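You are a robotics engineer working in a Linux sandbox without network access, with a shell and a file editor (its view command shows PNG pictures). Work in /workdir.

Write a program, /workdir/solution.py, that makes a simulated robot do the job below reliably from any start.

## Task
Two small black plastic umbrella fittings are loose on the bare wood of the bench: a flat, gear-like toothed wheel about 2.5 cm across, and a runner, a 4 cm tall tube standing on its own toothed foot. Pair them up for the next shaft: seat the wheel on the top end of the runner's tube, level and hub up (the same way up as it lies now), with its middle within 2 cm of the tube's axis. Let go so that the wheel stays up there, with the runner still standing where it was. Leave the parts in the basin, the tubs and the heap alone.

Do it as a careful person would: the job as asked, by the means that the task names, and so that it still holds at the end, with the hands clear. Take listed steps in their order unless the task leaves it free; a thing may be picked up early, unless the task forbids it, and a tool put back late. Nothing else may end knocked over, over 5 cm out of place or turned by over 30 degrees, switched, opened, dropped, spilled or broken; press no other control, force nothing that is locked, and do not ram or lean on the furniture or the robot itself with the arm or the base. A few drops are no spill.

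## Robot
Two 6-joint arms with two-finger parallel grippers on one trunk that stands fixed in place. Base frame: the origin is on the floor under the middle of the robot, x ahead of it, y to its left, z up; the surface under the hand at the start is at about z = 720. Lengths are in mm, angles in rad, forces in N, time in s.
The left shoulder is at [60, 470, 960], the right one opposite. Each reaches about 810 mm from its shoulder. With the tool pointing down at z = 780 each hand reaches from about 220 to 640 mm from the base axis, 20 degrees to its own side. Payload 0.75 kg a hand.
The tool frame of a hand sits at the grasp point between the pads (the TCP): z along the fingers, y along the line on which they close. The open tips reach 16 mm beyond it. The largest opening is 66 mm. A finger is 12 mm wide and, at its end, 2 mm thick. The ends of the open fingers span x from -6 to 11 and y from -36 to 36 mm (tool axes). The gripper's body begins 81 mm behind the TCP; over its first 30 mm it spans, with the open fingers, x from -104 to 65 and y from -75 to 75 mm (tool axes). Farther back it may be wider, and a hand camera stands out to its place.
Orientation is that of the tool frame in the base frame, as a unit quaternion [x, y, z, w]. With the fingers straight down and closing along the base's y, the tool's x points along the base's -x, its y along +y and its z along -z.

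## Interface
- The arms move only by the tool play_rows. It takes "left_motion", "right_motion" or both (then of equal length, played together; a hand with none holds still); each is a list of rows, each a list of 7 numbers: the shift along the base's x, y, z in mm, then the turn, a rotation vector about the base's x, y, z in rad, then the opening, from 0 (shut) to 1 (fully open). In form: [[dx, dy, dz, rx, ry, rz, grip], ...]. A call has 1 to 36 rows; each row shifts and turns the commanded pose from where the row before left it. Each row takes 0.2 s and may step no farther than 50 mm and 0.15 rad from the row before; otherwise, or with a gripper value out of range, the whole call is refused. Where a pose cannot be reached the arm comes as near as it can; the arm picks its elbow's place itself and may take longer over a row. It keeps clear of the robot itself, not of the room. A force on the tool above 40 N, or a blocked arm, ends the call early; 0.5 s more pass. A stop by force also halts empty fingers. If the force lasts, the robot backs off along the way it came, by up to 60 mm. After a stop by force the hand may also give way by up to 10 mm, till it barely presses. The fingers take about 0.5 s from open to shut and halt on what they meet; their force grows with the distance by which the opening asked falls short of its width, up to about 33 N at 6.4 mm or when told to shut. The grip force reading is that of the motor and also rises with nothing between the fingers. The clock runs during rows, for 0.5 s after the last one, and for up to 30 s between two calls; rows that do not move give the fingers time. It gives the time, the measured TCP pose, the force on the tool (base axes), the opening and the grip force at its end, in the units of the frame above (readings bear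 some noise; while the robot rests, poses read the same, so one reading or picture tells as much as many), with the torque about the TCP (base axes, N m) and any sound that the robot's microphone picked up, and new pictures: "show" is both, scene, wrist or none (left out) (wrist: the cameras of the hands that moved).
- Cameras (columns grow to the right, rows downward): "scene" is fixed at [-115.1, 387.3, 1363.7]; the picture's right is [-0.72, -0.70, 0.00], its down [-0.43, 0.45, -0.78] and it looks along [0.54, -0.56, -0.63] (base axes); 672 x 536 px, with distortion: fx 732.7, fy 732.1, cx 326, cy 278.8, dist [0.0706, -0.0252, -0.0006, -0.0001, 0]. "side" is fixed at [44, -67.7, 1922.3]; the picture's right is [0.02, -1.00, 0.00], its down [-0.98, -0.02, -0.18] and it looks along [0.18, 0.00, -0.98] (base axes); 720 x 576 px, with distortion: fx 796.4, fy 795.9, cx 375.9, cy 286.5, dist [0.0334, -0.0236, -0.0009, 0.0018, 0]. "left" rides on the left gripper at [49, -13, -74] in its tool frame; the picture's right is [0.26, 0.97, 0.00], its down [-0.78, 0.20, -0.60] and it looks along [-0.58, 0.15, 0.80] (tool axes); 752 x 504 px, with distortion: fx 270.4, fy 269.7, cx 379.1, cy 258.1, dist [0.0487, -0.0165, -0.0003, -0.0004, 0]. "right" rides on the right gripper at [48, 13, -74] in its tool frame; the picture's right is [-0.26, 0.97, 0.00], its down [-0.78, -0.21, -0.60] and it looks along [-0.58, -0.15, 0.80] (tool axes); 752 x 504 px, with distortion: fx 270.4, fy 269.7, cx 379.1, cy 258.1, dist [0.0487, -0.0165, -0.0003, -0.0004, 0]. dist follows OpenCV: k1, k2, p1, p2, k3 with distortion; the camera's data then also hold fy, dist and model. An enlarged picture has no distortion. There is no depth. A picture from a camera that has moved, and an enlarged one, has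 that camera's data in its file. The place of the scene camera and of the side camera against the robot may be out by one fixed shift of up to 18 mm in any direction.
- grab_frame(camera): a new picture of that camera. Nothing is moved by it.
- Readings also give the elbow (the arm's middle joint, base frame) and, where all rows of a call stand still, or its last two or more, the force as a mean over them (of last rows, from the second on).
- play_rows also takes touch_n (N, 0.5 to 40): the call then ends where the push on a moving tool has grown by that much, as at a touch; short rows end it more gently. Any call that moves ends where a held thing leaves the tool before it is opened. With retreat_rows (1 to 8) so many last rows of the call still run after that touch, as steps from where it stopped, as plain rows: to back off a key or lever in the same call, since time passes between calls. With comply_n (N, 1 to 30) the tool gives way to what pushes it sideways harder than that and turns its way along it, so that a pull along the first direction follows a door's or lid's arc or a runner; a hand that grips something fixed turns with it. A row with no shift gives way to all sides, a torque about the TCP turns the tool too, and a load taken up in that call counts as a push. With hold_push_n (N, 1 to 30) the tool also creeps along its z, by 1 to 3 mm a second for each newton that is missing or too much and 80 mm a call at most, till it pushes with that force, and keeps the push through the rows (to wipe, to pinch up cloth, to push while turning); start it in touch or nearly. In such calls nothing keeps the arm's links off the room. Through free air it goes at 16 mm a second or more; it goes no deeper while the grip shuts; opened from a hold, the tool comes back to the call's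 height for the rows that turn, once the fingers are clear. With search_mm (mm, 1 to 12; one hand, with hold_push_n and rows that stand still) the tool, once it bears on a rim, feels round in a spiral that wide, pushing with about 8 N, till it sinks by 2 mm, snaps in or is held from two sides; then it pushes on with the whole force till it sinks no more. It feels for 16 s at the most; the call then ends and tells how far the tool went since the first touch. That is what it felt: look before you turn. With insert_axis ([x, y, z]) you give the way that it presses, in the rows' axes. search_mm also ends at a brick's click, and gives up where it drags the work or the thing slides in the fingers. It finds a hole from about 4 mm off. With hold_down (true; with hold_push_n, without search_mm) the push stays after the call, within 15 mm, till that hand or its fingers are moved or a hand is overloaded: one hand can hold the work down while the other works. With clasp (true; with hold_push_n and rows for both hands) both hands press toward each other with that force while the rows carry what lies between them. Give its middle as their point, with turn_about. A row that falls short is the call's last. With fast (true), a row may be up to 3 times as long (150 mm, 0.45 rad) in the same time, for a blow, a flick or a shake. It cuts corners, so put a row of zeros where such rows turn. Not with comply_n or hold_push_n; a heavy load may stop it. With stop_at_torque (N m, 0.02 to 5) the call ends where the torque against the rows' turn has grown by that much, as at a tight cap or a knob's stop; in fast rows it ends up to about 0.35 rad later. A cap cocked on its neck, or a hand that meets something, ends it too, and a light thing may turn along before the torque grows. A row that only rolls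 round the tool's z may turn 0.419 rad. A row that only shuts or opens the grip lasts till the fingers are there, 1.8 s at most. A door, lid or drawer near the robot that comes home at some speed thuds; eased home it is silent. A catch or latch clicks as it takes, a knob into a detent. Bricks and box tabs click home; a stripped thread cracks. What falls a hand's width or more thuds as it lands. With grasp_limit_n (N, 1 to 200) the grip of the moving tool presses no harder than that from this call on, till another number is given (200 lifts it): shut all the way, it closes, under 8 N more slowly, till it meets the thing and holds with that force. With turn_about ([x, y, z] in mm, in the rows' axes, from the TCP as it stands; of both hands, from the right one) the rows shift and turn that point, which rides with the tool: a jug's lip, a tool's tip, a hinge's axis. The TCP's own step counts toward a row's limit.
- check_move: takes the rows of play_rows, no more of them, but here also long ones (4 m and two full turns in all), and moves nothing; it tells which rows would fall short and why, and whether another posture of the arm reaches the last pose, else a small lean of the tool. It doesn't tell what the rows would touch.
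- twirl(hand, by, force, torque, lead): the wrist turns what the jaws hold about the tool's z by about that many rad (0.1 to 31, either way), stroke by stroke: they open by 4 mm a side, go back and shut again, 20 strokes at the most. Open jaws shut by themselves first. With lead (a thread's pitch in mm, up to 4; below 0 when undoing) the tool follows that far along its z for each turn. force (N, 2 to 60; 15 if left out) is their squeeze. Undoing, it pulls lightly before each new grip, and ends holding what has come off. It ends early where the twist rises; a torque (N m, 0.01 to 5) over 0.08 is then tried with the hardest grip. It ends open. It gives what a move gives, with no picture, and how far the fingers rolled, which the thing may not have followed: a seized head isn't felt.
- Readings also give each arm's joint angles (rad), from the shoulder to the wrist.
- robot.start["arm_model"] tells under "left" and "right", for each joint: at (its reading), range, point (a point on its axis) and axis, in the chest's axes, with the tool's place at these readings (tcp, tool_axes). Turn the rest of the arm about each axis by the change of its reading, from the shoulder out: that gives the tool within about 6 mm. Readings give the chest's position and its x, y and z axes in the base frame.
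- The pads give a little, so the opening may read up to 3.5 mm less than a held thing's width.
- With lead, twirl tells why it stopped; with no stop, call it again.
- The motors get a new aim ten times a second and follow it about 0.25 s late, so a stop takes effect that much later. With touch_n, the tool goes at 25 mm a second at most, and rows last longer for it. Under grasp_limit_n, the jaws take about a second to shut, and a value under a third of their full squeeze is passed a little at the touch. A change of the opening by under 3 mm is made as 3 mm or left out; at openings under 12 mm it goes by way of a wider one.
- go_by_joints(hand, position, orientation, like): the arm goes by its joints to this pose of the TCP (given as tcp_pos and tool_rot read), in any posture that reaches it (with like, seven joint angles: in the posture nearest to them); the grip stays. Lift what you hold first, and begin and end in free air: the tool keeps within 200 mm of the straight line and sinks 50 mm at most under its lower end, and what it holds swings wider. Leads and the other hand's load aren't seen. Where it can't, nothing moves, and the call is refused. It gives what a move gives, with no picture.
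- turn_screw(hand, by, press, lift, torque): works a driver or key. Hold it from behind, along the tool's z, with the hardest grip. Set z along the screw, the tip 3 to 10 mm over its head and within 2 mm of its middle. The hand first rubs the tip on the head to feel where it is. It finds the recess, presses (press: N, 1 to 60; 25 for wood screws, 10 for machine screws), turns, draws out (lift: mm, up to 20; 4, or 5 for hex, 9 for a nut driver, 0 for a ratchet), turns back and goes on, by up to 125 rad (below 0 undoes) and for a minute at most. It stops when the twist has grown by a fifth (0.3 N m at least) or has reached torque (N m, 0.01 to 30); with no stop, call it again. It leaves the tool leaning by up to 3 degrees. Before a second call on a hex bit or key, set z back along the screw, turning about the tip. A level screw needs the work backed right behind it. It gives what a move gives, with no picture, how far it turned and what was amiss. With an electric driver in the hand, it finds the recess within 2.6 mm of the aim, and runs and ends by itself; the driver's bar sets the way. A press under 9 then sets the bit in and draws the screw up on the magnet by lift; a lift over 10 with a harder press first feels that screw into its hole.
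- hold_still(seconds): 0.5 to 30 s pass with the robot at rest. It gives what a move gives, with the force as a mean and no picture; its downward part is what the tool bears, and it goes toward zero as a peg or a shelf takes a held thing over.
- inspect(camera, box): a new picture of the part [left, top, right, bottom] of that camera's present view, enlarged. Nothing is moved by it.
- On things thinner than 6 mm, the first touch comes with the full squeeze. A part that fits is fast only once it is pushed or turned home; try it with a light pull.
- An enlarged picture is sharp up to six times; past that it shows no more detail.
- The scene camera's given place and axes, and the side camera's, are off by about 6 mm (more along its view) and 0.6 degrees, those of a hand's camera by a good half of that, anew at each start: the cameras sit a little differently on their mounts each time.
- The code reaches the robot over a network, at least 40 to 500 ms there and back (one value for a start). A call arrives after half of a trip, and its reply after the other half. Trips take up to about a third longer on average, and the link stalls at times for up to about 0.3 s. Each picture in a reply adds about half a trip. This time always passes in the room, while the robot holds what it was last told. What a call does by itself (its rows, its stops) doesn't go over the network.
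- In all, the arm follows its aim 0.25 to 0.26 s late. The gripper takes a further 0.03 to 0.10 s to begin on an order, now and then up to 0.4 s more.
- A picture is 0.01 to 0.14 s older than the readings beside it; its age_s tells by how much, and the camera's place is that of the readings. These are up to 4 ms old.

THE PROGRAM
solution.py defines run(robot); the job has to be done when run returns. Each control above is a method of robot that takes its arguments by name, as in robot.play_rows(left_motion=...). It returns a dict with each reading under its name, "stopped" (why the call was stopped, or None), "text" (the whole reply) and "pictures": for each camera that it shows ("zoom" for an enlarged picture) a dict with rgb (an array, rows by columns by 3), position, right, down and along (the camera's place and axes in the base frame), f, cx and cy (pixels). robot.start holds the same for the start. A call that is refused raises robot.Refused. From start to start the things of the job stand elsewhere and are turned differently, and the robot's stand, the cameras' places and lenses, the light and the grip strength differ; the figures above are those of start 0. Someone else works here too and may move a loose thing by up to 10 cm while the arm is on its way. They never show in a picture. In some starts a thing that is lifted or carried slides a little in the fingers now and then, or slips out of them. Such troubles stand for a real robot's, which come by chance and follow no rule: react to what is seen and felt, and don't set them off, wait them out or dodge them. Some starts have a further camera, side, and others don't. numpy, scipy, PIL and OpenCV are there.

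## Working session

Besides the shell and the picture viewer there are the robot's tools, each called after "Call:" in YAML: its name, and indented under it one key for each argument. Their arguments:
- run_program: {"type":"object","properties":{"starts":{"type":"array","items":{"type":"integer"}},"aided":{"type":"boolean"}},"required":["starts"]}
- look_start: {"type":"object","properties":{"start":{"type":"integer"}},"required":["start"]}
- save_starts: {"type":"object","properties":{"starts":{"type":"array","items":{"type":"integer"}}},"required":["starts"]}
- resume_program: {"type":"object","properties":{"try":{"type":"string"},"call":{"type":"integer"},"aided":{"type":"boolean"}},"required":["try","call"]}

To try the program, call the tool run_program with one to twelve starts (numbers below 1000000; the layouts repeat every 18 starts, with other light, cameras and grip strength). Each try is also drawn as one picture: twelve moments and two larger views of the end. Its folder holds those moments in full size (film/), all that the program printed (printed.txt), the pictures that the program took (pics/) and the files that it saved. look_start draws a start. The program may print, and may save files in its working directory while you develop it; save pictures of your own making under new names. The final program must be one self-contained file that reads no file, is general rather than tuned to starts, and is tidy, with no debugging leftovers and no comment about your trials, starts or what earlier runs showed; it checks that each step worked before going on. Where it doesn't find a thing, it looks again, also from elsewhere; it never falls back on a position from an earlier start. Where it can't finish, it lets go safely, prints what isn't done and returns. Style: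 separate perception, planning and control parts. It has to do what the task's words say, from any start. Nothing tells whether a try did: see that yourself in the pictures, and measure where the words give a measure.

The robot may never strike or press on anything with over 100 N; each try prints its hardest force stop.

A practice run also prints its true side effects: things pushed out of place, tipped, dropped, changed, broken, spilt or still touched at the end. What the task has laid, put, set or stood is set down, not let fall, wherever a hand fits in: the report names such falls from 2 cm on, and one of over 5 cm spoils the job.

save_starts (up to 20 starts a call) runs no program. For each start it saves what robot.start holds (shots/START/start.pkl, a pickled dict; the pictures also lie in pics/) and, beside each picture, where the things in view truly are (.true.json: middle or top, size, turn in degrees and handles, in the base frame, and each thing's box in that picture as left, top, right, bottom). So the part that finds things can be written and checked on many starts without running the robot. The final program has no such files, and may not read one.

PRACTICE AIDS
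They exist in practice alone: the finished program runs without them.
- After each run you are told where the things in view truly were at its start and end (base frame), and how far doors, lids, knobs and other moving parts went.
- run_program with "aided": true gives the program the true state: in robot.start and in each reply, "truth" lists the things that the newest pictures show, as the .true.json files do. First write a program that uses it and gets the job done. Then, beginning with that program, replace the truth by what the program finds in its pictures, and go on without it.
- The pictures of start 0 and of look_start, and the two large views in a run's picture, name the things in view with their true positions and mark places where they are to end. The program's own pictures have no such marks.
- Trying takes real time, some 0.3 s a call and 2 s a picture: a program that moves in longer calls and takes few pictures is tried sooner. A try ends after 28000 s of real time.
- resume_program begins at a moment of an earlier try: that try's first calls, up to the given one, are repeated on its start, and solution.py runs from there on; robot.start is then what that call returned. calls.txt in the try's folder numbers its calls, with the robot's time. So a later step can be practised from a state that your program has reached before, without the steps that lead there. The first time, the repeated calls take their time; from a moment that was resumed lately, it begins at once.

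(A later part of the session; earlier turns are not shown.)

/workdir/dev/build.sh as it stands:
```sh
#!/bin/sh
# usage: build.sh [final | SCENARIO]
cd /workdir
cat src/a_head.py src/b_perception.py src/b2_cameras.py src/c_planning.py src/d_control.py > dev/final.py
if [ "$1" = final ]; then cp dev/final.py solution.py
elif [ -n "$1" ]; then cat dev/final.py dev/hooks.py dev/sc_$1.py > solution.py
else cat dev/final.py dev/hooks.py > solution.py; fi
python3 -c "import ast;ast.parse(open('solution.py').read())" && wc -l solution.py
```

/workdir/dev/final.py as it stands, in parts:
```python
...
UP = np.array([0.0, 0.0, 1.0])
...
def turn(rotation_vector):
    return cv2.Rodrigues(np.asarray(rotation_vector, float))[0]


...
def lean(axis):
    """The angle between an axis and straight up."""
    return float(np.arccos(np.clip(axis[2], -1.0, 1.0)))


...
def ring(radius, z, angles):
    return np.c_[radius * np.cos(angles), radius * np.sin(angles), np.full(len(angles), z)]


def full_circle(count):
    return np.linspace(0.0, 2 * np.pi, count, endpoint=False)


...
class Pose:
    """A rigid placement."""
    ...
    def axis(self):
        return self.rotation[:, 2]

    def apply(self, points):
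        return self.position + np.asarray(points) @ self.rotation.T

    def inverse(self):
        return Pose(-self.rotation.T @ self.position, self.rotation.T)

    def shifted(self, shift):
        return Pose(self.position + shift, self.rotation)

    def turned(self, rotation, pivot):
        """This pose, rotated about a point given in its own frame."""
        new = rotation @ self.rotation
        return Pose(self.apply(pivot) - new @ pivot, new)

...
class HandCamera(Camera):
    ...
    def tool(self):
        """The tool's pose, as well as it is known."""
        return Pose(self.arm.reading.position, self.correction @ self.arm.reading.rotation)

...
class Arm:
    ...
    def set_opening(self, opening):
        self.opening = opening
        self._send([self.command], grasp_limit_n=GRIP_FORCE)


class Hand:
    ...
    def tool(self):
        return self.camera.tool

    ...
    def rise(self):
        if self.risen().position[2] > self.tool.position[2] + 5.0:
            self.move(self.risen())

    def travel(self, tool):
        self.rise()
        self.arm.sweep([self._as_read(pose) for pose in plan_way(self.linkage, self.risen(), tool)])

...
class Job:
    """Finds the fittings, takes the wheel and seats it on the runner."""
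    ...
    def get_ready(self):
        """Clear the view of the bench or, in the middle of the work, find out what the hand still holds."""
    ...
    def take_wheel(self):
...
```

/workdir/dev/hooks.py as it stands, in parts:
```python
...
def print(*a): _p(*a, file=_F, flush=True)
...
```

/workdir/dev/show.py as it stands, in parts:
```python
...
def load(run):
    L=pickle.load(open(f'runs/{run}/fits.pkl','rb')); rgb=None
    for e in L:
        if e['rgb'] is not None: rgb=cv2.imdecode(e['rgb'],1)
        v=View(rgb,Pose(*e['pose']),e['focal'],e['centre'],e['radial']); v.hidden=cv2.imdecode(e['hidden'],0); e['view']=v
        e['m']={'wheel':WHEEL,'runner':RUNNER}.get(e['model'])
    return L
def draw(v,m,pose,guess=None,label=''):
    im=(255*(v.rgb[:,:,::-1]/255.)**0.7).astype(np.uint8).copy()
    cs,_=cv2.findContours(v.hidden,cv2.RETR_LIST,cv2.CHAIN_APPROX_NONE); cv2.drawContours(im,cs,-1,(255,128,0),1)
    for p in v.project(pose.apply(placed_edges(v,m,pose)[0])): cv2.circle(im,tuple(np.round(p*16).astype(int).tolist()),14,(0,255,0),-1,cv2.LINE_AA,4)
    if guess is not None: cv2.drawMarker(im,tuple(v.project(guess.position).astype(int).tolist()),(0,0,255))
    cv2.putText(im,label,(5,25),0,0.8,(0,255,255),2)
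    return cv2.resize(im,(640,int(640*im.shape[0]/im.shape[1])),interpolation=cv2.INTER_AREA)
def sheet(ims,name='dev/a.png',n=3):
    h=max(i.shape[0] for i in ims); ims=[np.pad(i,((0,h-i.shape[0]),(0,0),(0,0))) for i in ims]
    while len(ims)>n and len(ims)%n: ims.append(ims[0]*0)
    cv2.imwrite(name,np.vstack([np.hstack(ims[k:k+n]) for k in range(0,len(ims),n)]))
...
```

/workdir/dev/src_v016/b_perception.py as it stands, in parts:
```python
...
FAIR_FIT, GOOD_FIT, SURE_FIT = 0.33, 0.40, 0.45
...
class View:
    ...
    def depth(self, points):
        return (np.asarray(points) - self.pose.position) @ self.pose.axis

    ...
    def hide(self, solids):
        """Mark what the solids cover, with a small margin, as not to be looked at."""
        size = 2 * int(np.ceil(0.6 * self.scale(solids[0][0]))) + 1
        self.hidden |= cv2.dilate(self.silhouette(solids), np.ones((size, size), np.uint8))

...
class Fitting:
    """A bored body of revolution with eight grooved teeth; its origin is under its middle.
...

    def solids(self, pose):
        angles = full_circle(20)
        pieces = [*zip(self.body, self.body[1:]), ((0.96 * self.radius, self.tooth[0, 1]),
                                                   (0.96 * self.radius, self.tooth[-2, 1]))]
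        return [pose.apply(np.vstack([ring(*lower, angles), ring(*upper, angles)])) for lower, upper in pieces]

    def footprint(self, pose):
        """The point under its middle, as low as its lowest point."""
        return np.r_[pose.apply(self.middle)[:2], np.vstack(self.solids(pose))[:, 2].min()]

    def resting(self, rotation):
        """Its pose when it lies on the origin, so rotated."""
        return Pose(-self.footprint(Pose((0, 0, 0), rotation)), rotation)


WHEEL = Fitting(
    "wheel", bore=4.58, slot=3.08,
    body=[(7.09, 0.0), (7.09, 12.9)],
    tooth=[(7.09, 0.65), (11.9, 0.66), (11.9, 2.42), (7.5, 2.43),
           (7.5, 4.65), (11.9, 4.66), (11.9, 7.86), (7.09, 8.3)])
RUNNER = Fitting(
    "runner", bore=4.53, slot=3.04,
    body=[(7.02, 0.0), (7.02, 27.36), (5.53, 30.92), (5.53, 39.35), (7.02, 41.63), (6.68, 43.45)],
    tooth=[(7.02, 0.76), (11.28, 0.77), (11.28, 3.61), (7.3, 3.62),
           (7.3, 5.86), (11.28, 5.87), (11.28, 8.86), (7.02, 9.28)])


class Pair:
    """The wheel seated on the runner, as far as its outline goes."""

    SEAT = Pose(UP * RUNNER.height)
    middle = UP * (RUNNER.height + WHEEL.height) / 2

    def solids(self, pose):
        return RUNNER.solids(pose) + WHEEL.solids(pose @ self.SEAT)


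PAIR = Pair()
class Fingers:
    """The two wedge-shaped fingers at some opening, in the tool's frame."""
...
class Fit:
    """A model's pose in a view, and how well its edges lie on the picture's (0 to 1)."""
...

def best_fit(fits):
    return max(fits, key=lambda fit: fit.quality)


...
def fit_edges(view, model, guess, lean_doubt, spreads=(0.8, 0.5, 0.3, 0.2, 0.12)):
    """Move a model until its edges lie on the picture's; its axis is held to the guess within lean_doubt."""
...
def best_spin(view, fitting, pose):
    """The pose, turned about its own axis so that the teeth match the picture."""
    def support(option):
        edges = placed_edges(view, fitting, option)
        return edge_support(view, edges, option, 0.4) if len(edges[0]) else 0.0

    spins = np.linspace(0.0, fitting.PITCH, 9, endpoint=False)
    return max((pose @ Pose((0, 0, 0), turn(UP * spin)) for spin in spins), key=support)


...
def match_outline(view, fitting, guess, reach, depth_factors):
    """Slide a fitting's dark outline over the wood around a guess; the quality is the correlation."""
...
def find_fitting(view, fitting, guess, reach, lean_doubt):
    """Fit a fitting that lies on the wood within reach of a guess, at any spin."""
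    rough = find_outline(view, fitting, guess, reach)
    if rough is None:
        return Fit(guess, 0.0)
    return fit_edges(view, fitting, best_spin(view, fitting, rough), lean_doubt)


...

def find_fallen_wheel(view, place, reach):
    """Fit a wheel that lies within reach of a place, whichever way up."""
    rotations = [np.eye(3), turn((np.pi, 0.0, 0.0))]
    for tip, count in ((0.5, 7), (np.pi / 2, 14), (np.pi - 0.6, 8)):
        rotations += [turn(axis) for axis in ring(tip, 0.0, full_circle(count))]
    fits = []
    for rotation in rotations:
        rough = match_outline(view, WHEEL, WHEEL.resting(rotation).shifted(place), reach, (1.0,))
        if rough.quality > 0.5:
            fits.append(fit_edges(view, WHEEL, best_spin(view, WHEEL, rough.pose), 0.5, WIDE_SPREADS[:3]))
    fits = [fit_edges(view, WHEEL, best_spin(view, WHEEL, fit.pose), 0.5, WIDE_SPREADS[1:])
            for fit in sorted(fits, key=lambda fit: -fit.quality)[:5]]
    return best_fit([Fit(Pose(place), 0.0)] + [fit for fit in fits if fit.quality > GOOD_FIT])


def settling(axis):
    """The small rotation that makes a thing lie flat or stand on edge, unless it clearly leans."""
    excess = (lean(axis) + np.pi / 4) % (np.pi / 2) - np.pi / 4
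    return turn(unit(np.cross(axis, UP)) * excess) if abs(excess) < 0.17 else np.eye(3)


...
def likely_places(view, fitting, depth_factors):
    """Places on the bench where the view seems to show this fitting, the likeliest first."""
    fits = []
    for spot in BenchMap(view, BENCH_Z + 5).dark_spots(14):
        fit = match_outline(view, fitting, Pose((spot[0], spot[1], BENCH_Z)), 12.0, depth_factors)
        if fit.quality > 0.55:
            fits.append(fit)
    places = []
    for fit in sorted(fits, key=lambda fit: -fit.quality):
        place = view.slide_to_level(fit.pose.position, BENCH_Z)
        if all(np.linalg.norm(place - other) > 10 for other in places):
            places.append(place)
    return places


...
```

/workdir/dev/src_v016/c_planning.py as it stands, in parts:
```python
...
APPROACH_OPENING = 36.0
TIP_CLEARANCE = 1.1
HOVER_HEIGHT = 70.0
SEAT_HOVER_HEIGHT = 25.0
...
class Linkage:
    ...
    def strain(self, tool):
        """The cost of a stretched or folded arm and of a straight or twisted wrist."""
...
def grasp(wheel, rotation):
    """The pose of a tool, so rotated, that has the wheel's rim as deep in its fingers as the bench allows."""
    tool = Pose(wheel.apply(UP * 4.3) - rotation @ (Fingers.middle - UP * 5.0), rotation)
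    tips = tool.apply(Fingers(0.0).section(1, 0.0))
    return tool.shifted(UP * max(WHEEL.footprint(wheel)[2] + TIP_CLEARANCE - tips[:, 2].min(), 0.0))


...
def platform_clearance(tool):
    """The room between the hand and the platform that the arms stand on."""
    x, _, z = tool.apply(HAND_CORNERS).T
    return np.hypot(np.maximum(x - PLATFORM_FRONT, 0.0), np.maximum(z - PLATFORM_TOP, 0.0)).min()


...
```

View /workdir/dev/a.png

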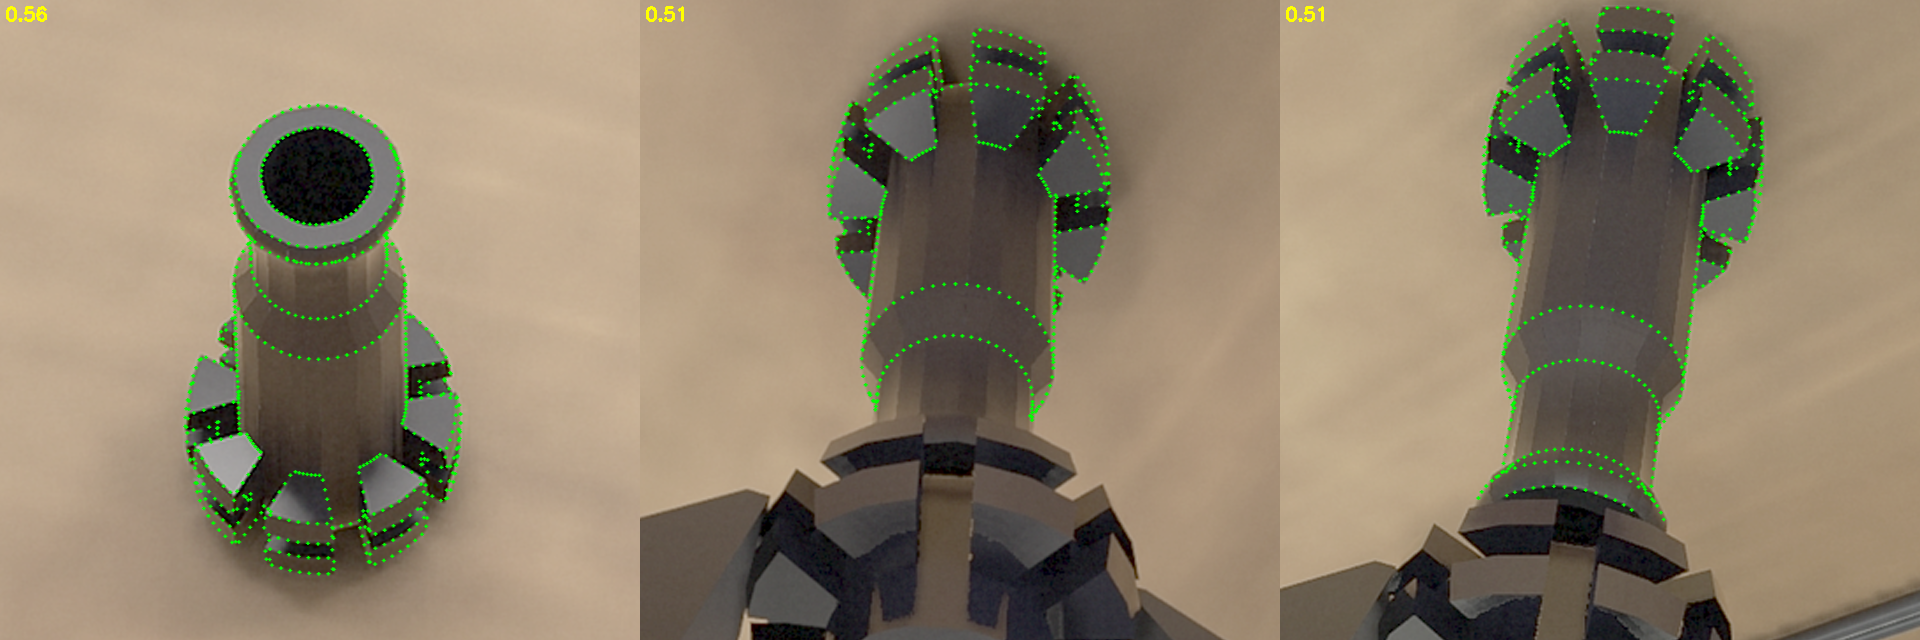

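```bash
cd /workdir && python3 - <<'E'
p='src/b_perception.py'; s=open(p).read()
old=s[s.index('WHEEL = Fitting('):s.index('class Pair:')]
new='''WHEEL = Fitting(
    "wheel", bore=4.5, slot=3.0,
    body=[(6.2, 0.0), (7.0, 0.95), (7.0, 13.05)],
    tooth=[(7.0, 0.5), (11.5, 0.85), (12.0, 3.2), (9.1, 3.35), (9.1, 5.4), (12.1, 5.5), (11.7, 8.1), (7.0, 8.55)])
RUNNER = Fitting(
    "runner", bore=4.5, slot=3.05,
    body=[(6.2, 0.0), (7.0, 0.95), (7.0, 27.1), (5.55, 30.85), (5.55, 39.0), (7.0, 41.3), (6.6, 43.1)],
    tooth=[(7.0, 0.5), (11.2, 0.85), (11.4, 3.7), (8.85, 4.1), (8.85, 6.05), (11.5, 6.15), (11.15, 8.7), (7.0, 9.25)])


'''
s=s.replace(old,new); open(p,'w').write(s)
E
cat > dev/t_pair.py <<'E'
exec(open('dev/show.py').read().split("if __name__")[0])
import glob
for run in sorted(glob.glob('runs/01[36]_*')):
    L=load(run[5:]); out=[]
    for a,b in zip(L,L[1:]):
        if a['kind']=='track_fitting' and b['kind']=='fit_edges' and b['model']=='runner' and b['rgb'] is None:
            w=fit_edges(a['view'],WHEEL,Pose(*a['fit']),0.1); r=fit_edges(b['view'],RUNNER,Pose(*b['fit']),b['args'][0])
            o=(r.pose@PAIR.SEAT).inverse()@w.pose; d=w.pose.position-(r.pose@PAIR.SEAT).position
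            out.append('%s q %.2f %.2f (was %.2f %.2f)'%(d,w.quality,r.quality,a['q'],b['q']))
    print(run[5:],' | '.join(out))
E
python3 dev/t_pair.py; python3 dev/t_edge.py | grep -A2 "best rough"
```

```text
013_start36 [0.2 1.5 1. ] q 0.51 0.51 (was 0.53 0.50) | [1.2 0.8 1.5] q 0.61 0.50 (was 0.59 0.49)
013_start37 [ 1.2 -0.4  0.8] q 0.59 0.51 (was 0.55 0.48) | [ 3.  -4.   4.4] q 0.57 0.46 (was 0.57 0.46)
013_start38 [-2.2 -1.5  0.8] q 0.55 0.50 (was 0.53 0.48) | [-0.6 -1.3  2.1] q 0.59 0.52 (was 0.57 0.51)
013_start39 
013_start40 [-0.2  1.   0.7] q 0.55 0.52 (was 0.53 0.50) | [1.3 0.8 1.7] q 0.59 0.49 (was 0.59 0.48)
013_start41 [2.  0.5 0.6] q 0.60 0.55 (was 0.57 0.51) | [2.6 0.9 1.5] q 0.59 0.50 (was 0.57 0.51)
013_start42 [-0.8 -0.1  0.8] q 0.55 0.50 (was 0.52 0.47) | [ 1.9 -1.1  6.7] q 0.58 0.48 (was 0.55 0.48)
013_start43 [-2.2 -1.1  0.8] q 0.56 0.51 (was 0.54 0.49) | [ 0.5 -1.8  2.9] q 0.58 0.49 (was 0.55 0.48)
013_start44 [-1.9 -0.6  1.2] q 0.58 0.51 (was 0.54 0.49) | [ 1.8 -0.6  3. ] q 0.55 0.48 (was 0.54 0.48)
013_start45 [-1.8 -0.5  1. ] q 0.54 0.50 (was 0.50 0.47) | [1.6 4.  4.6] q 0.55 0.45 (was 0.56 0.45)
013_start46 [-1.4  1.1  0.8] q 0.55 0.49 (was 0.53 0.48) | [-4.3 -2.4  3.7] q 0.54 0.46 (was 0.53 0.45)
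013_start47 [-1.   0.6  0.6] q 0.60 0.52 (was 0.57 0.49) | [-8.6  8.3  8.4] q 0.53 0.28 (was 0.52 0.29) | [-0.4 -0.3 -2.2] q 0.55 0.50 (was 0.55 0.48)
016_start31 [-1.3  1.1  1. ] q 0.54 0.49 (was 0.51 0.47) | [0.1 3.2 3.4] q 0.57 0.46 (was 0.55 0.47)
016_start39 [-1.3  1.   0.8] q 0.55 0.52 (was 0.52 0.51) | [0.4 0.6 3.7] q 0.58 0.48 (was 0.56 0.49)
016_start40 [0.5 0.3 0.6] q 0.54 0.47 (was 0.50 0.44) | [3.4 1.3 3.5] q 0.58 0.48 (was 0.57 0.47)
016_start44 [-1.7  0.8  0.8] q 0.55 0.52 (was 0.52 0.50) | [0.6 0.6 2.3] q 0.55 0.47 (was 0.55 0.48)
147 best rough 0.82
  q 0.42 rough 0.77 mid 0.45 az0 -30 [473.9 210.  730.5] [0.97, -0.24, 0.02]
  q 0.42 rough 0.82 mid 0.46 az0 -15 [473.9 210.  730.5] [0.97, -0.24, 0.02]
--
159 best rough 0.86
  q 0.38 rough 0.71 mid 0.32 az0 15 [477.3 216.3 736.5] [0.96, -0.29, 0.02]
  q 0.30 rough 0.80 mid 0.38 az0 -0 [481.6 218.9 723.5] [0.91, -0.33, 0.27]
--
171 best rough 0.86
  q 0.29 rough 0.76 mid 0.36 az0 15 [480.9 218.4 725.8] [0.9, -0.34, 0.27]
  q 0.29 rough 0.86 mid 0.37 az0 -15 [480.9 218.3 725.9] [0.9, -0.34, 0.27]
--
180 best rough 0.90
  q 0.46 rough 0.88 mid 0.38 az0 15 [477.8 210.9 729.9] [0.97, -0.25, 0.01]
  q 0.46 rough 0.86 mid 0.47 az0 -45 [477.8 210.9 729.9] [0.97, -0.25, 0.01]
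--
201 best rough 0.82
  q 0.39 rough 0.82 mid 0.44 az0 -15 [472.7 207.9 728.7] [0.97, -0.26, 0.03]
  q 0.39 rough 0.78 mid 0.43 az0 -0 [472.7 207.9 728.7] [0.97, -0.26, 0.03]
```

```bash
cd /workdir && python3 - <<'E'
p='src/b_perception.py'; s=open(p).read()
old=s[s.index('RUNNER = Fitting('):s.index('class Pair:')]
new='''RUNNER = Fitting(
    "runner", bore=4.48, slot=3.03,
    body=[(6.2, 0.0), (6.96, 0.95), (6.96, 26.95), (5.52, 30.65), (5.52, 38.75), (6.96, 41.05), (6.56, 42.85)],
    tooth=[(6.96, 0.5), (11.13, 0.85), (11.33, 3.7), (8.8, 4.1), (8.8, 6.0), (11.43, 6.1), (11.08, 8.65), (6.96, 9.2)])


'''
s=s.replace(old,new)
old=s[s.index('def find_fallen_wheel('):s.index('def settling(')]
new='''def find_fallen_wheel(view, place, reach):
    """Fit a wheel that lies within reach of a place, whichever way up."""
    rotations = [np.eye(3), turn((np.pi, 0.0, 0.0))]
    for tip, count in ((0.5, 7), (np.pi / 2, 20), (np.pi - 0.6, 8)):
        rotations += [turn(axis) for axis in ring(tip, 0.0, full_circle(count))]
    outlines = [match_outline(view, WHEEL, WHEEL.resting(rotation).shifted(place), reach, (1.0,))
                for rotation in rotations]
    fits = [fit_edges(view, WHEEL, spun(rough.pose, spin), 0.15, (0.8, 0.5, 0.3))
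            for rough in ranked(outlines)[:16] if rough.quality > 0.55 for spin in WHEEL.spins(3)]
    fits = [fit_edges(view, WHEEL, fit.pose, 0.5) for fit in ranked(fits)[:6]]
    return best_fit([Fit(Pose(place), 0.0)] + fits)


'''
s=s.replace(old,new)
s=s.replace('''def best_fit(fits):
    return max(fits, key=lambda fit: fit.quality)
''','''def ranked(fits):
    return sorted(fits, key=lambda fit: -fit.quality)


def best_fit(fits):
    return ranked(fits)[0]


def spun(pose, angle):
    return pose @ Pose((0, 0, 0), turn(UP * angle))
''')
s=s.replace('''    spins = np.linspace(0.0, fitting.PITCH, 9, endpoint=False)
    return max((pose @ Pose((0, 0, 0), turn(UP * spin)) for spin in spins), key=support)''','''    return max((spun(pose, spin) for spin in fitting.spins(9)), key=support)''')
s=s.replace('''    def solids(self, pose):
        angles = full_circle(20)''','''    def spins(self, count):
        return np.linspace(0.0, self.PITCH, count, endpoint=False)

    def solids(self, pose):
        angles = full_circle(20)''')
s=s.replace("for fit in sorted(fits, key=lambda fit: -fit.quality):","for fit in ranked(fits):")
open(p,'w').write(s)
E
python3 dev/t_pair.py | cut -c1-120 | head -8
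cat > dev/t_fall2.py <<'E'
import time
exec(open('dev/show.py').read().split("if __name__")[0])
from multiprocessing import Pool
def job(a):
    run,k=a; e=LL[run][k]; v=e['view']; place=np.array(e['guess'][0]); t=time.time()
    if run.startswith('013'):
        r=find_fitting(v,RUNNER,Pose(place),30.0,e['args'][1])
        if r.quality>GOOD_FIT: v.hide(RUNNER.solids(r.pose))
    f=find_fallen_wheel(v,place,25.0)
    o=match_outline(v,WHEEL,f.pose,1.0,(1.0,)).quality if f.quality else 0
    return '%s %d %s q %.2f outl %.2f %s lean %.0f az %.0f dz %.0f depth %.0f %.1fs'%(run,k,place,f.quality,o,f.pose.apply(WHEEL.middle),np.degrees(lean(f.pose.axis)),np.degrees(np.arctan2(f.pose.axis[1],f.pose.axis[0])),WHEEL.footprint(f.pose)[2]-720,v.depth(place),time.time()-t)
LL={r:load(r) for r in ('015_start31','013_start39')}
jobs=[('015_start31',k) for k,e in enumerate(LL['015_start31']) if e['kind']=='_ff' and (k<205 or k>230 or abs(e['guess'][0][1]-210)<20)]+[('013_start39',k) for k in range(14,43,2)]
with Pool(2) as P:
    for l in P.imap(job,jobs): print(l)
E
OMP_NUM_THREADS=1 python3 dev/t_fall2.py
```

```text
013_start36 [0.3 1.  0.5] q 0.51 0.51 (was 0.53 0.50) | [-1.1  0.1 -2.3] q 0.61 0.50 (was 0.59 0.49)
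013_start37 [ 1.4 -0.8  0.2] q 0.59 0.51 (was 0.55 0.48) | [ 1.7 -1.8  1.6] q 0.57 0.46 (was 0.57 0.46)
013_start38 [-1.9 -1.4  0.1] q 0.55 0.51 (was 0.53 0.48) | [-2.4 -1.8 -1.4] q 0.59 0.51 (was 0.57 0.51)
013_start39 
013_start40 [0.1 0.7 0.2] q 0.55 0.53 (was 0.53 0.50) | [-1.3  0.  -1.4] q 0.59 0.49 (was 0.59 0.48)
013_start41 [ 2.   0.9 -0. ] q 0.60 0.54 (was 0.57 0.51) | [ 0.4  0.9 -2.5] q 0.59 0.50 (was 0.57 0.51)
013_start42 [-0.4 -0.3  0.1] q 0.55 0.50 (was 0.52 0.47) | [ 0.4 -0.7  2.7] q 0.58 0.48 (was 0.55 0.48)
013_start43 [-1.8 -1.5  0.2] q 0.56 0.51 (was 0.54 0.49) | [-2.1 -1.4 -0.2] q 0.58 0.49 (was 0.55 0.48)
015_start31 147 [475.1 206.3 720. ] q 0.42 outl 0.83 [473.9 210.  730.5] lean 89 az -14 dz -1 depth 129 2.4s
015_start31 150 [240.  150.4 720. ] q 0.17 outl 0.59 [236.3 154.1 717.3] lean 27 az 176 dz -13 depth 161 0.8s
015_start31 153 [ 363.7 -138.2  720. ] q 0.12 outl 0.46 [ 338.8 -235.4  586. ] lean 37 az 73 dz -146 depth 882 1.9s
015_start31 156 [ 380.4 -112.5  720. ] q 0.00 outl 0.00 [ 380.4 -112.5  726.5] lean 0 az 0 dz 0 depth 1227 0.6s
015_start31 159 [481.6 218.1 720. ] q 0.38 outl 0.86 [477.3 216.3 736.4] lean 89 az -17 dz 5 depth 1245 2.4s
015_start31 162 [ 531.2 -466.4  720. ] q 0.32 outl 0.64 [ 507.2 -436.6  810.6] lean 65 az -33 dz 78 depth 1252 1.7s
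015_start31 165 [ 363.7 -138.2  720. ] q 0.13 outl 0.46 [ 338.  -237.9  582.5] lean 38 az 74 dz -149 depth 882 1.9s
015_start31 168 [ 380.4 -112.5  720. ] q 0.00 outl 0.00 [ 380.4 -112.5  726.5] lean 0 az 0 dz 0 depth 1227 0.6s
015_start31 171 [481.6 218.1 720. ] q 0.39 outl 0.85 [477.5 216.5 735.6] lean 89 az -17 dz 4 depth 1245 2.4s
015_start31 174 [ 531.2 -466.4  720. ] q 0.30 outl 0.64 [ 503.4 -432.1  823.1] lean 64 az -34 dz 90 depth 1252 1.7s
015_start31 177 [ 435.6 -475.1  720. ] q 0.00 outl 0.00 [ 435.6 -475.1  726.5] lean 0 az 0 dz 0 depth 1236 0.6s
015_start31 180 [481.1 208.9 720. ] q 0.46 outl 0.91 [477.8 210.9 729.9] lean 89 az -15 dz -2 depth 325 2.2s
015_start31 183 [340.3 455.  720. ] q 0.38 outl 0.74 [338.8 452.8 730.3] lean 108 az -171 dz -1 depth 188 2.0s
015_start31 186 [ 363.7 -138.2  720. ] q 0.12 outl 0.46 [ 337.1 -241.   578.3] lean 37 az 72 dz -153 depth 882 1.9s
015_start31 189 [ 380.4 -112.5  720. ] q 0.00 outl 0.00 [ 380.4 -112.5  726.5] lean 0 az 0 dz 0 depth 1227 0.6s
015_start31 192 [308. 345. 720.] q 0.19 outl 0.83 [289.7 299.7 866.5] lean 22 az -66 dz 137 depth 1216 2.4s
015_start31 195 [ 531.2 -466.4  720. ] q 0.32 outl 0.64 [ 505.8 -434.9  815.2] lean 65 az -34 dz 82 depth 1252 1.7s
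015_start31 198 [ 435.6 -475.1  720. ] q 0.00 outl 0.00 [ 435.6 -475.1  726.5] lean 0 az 0 dz 0 depth 1236 0.6s
015_start31 201 [474.2 208.1 720. ] q 0.39 outl 0.84 [472.7 207.9 728.7] lean 88 az -15 dz -3 depth 236 2.4s
015_start31 204 [ 380.4 -112.5  720. ] q 0.00 outl 0.00 [ 380.4 -112.5  726.5] lean 0 az 0 dz 0 depth 1227 0.6s
015_start31 216 [469.7 212.6 720. ] q 0.52 outl 0.85 [469.3 211.7 726.2] lean 89 az -15 dz -5 depth 227 2.4s
015_start31 225 [480. 218. 720.] q 0.39 outl 0.85 [477.6 216.5 735.4] lean 89 az -17 dz 4 depth 1245 2.4s
015_start31 231 [ 531.2 -466.4  720. ] q 0.31 outl 0.64 [ 503.6 -432.   823. ] lean 64 az -34 dz 90 depth 1252 1.7s
015_start31 234 [ 367.7 -121.3  720. ] q 0.14 outl 0.55 [ 332.6 -136.1  760.7] lean 84 az 153 dz 29 depth 283 1.8s
015_start31 237 [ 616.1 -475.6  720. ] q 0.00 outl 0.00 [ 616.1 -475.6  726.5] lean 0 az 0 dz 0 depth 306 0.5s
015_start31 240 [ 576.  -455.7  720. ] q 0.33 outl 0.71 [ 628.5 -476.   696.4] lean 146 az 144 dz -33 depth 292 1.3s
015_start31 243 [ 321.2 -145.4  720. ] q 0.22 outl 0.66 [ 323.9 -128.6  712. ] lean 103 az -48 dz -20 depth 255 2.0s
015_start31 246 [ 363.2 -138.7  720. ] q 0.13 outl 0.58 [ 371.  -133.9  727.4] lean 68 az -130 dz -6 depth 882 1.9s
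015_start31 249 [ 380.4 -114.   720. ] q 0.05 outl 0.55 [ 380.4 -121.8  752.9] lean 89 az 64 dz 21 depth 1227 1.0s
015_start31 252 [ 298. -306.  720.] q 0.17 outl 0.83 [ 280.1 -272.1  875.5] lean 14 az 141 dz 147 depth 1213 2.5s
015_start31 255 [481.6 218.1 720. ] q 0.39 outl 0.86 [477.5 216.5 735.6] lean 89 az -17 dz 4 depth 1245 2.5s
015_start31 258 [ 379.4 -125.7  720. ] q 0.11 outl 0.55 [ 385.5 -119.   663.6] lean 37 az 123 dz -68 depth 203 2.1s
015_start31 261 [ 587.  -430.2  720. ] q 0.32 outl 0.48 [ 547.6 -383.4  769.7] lean 30 az -32 dz 39 depth 238 1.1s
013_start39 14 [486.7  -7.2 720. ] q 0.54 outl 0.86 [487.3  -7.9 722.1] lean 160 az 34 dz -6 depth 141 2.7s
013_start39 16 [483.7 -17.2 720. ] q 0.50 outl 0.83 [479.2 -19.8 716.4] lean 161 az 34 dz -12 depth 1053 2.6s
013_start39 18 [496.7  -2.8 720. ] q 0.00 outl 0.00 [496.7  -2.8 726.5] lean 0 az 0 dz 0 depth 880 0.9s
013_start39 20 [509.5   9.1 720. ] q 0.55 outl 0.83 [493.4  -3.  729.9] lean 161 az 33 dz 1 depth 885 2.6s
013_start39 22 [527.2 -44.7 720. ] q 0.28 outl 0.51 [513.7 -32.8 736.4] lean 154 az -179 dz 7 depth 415 1.1s
013_start39 24 [509.5   9.1 720. ] q 0.55 outl 0.83 [493.6  -3.  729.5] lean 161 az 33 dz 1 depth 885 2.6s
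013_start39 26 [346.2 190.2 720. ] q 0.17 outl 0.67 [397.5 177.  810.3] lean 14 az 3 dz 82 depth 1139 2.7s
013_start39 28 [523.7 279.6 720. ] q 0.10 outl 0.56 [499.9 267.8 769.4] lean 84 az -96 dz 37 depth 923 1.1s
013_start39 30 [487.2 -31.6 720. ] q 0.48 outl 0.67 [498.3 -18.4 708.2] lean 163 az 30 dz -20 depth 366 2.6s
013_start39 32 [483.5 -18.  720. ] q 0.50 outl 0.85 [479.8 -19.7 717.7] lean 161 az 34 dz -11 depth 1053 2.4s
013_start39 34 [483.6 -18.6 720. ] q 0.50 outl 0.84 [479.6 -19.7 717.2] lean 161 az 34 dz -11 depth 1053 2.4s
013_start39 36 [509.5   9.1 720. ] q 0.53 outl 0.80 [492.6  -3.1 731.4] lean 161 az 33 dz 3 depth 885 2.4s
013_start39 38 [496.7  -2.8 720. ] q 0.52 outl 0.81 [492.6  -3.1 731.3] lean 161 az 33 dz 3 depth 880 2.5s
013_start39 40 [483.7 -17.2 720. ] q 0.49 outl 0.86 [479.8 -19.7 717.6] lean 161 az 34 dz -11 depth 1053 2.4s
013_start39 42 [335.7 -18.4 720. ] q 0.00 outl 0.00 [335.7 -18.4 726.5] lean 0 az 0 dz 0 depth 824 0.8s
```

```bash
cd /workdir && python3 - <<'E'
exec(open('dev/show.py').read().split("if __name__")[0])
L=load('015_start31'); ims=[]
for k in (183,162,240):
    e=L[k]; f=find_fallen_wheel(e['view'],np.array(e['guess'][0]),25.0); ims.append(draw(e['view'],WHEEL,f.pose,None,'%d %.2f'%(k,f.quality)))
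ims.append(cv2.resize(L[183]['view'].rgb[:,:,::-1],(640,429)))
ims.append(cv2.resize(cv2.imread('runs/015_start31/pics/000_side.png'),(640,512)))
ims.append(cv2.resize(cv2.imread('start0/pics/000_side.png'),(640,512)))
sheet(ims)
E
```

```text
(no output)
```

View /workdir/dev/a.png

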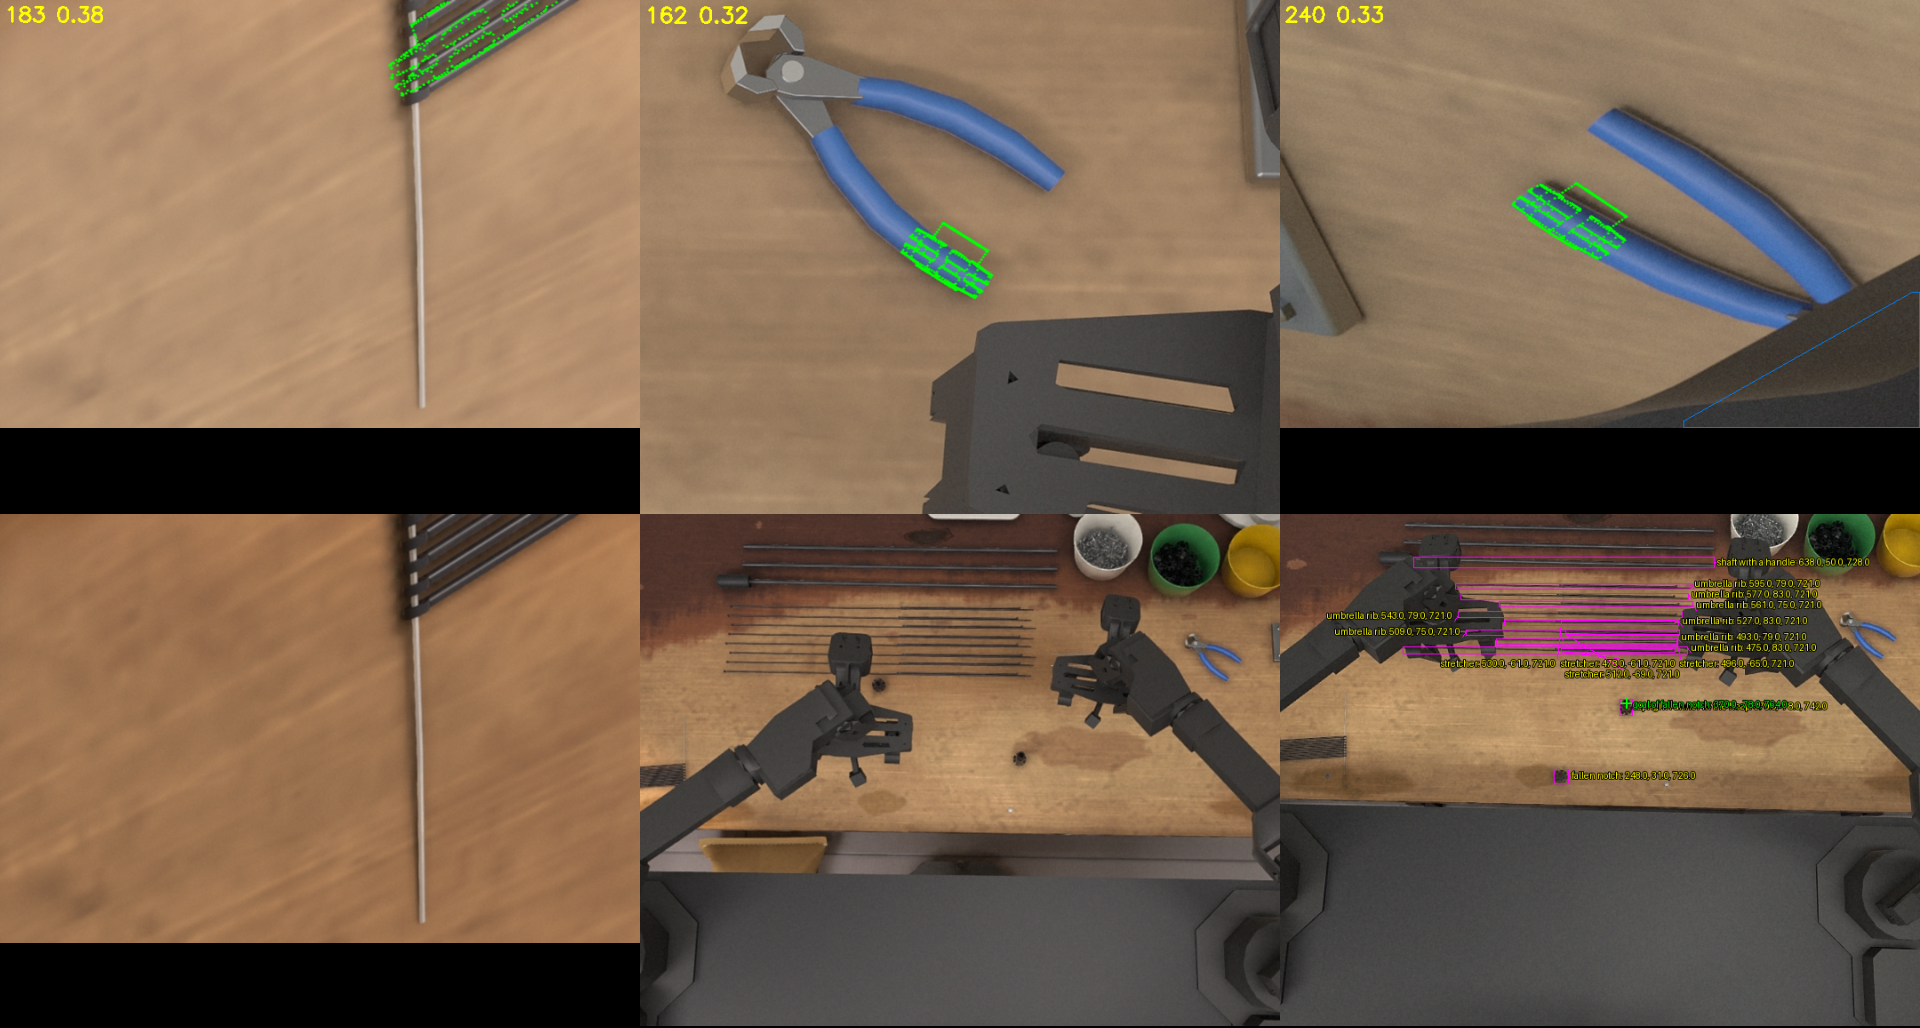

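```bash
cd /workdir && python3 - <<'E'
p='src/b_perception.py'; s=open(p).read()
old='''    fits = [fit_edges(view, WHEEL, fit.pose, 0.5) for fit in ranked(fits)[:6]]
    return best_fit([Fit(Pose(place), 0.0)] + fits)
'''
new='''    for fit in ranked(fit_edges(view, WHEEL, fit.pose, 0.5) for fit in ranked(fits)[:6]):
        if fit.quality * match_outline(view, WHEEL, fit.pose, 1.0, (1.0,)).quality > 0.295:
            return fit
    return Fit(Pose(place), 0.0)
'''
assert old in s
s=s.replace(old,new)
s=s.replace('"""Fit a wheel that lies within reach of a place, whichever way up."""','"""Fit a wheel that lies within reach of a place, whichever way up; edges and outline must both match."""')
open(p,'w').write(s)
p='src/c_planning.py'; s=open(p).read()
s=s.replace("TIP_CLEARANCE = 1.1\n","").replace(" + TIP_CLEARANCE","")
open(p,'w').write(s)
E
cat > dev/sc_drop.py <<'E'


# ---- scenario: let the wheel fall once, somewhere on the way to the runner ----
_do0 = Job.do
def _do(self):
    rng = np.random.default_rng(int(abs(self.hands['left'].arm.reading.position[0]) * 10) + 1)
    self.get_ready()
    for _ in range(3):
        try: self.take_wheel(); break
        except Setback as s: print('setback', s); self.get_ready()
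    hand = self.hand; hand.rise()
    here = hand.tool; share = rng.uniform(0.0, 0.9)
    to = here.shifted((self.bench.runner - here.position) * (1, 1, 0) * share + UP * rng.uniform(0, 15))
    tip = rng.uniform(-1.1, -0.3)
    to = to.turned(turn(-to.rotation[:, 1] * tip), Fingers.middle)
    if hand.linkage.strain(to) < 30 and platform_clearance(to) > 15: hand.travel(to)
    print('DROP at', hand.tool.position, 'lean %.0f' % np.degrees(lean((hand.tool @ hand.camera.grip).axis)))
    hand.arm.set_opening(40.0)
    _do0(self)
Job.do = _do
E
dev/build.sh drop
```

```text
1478 solution.py
```

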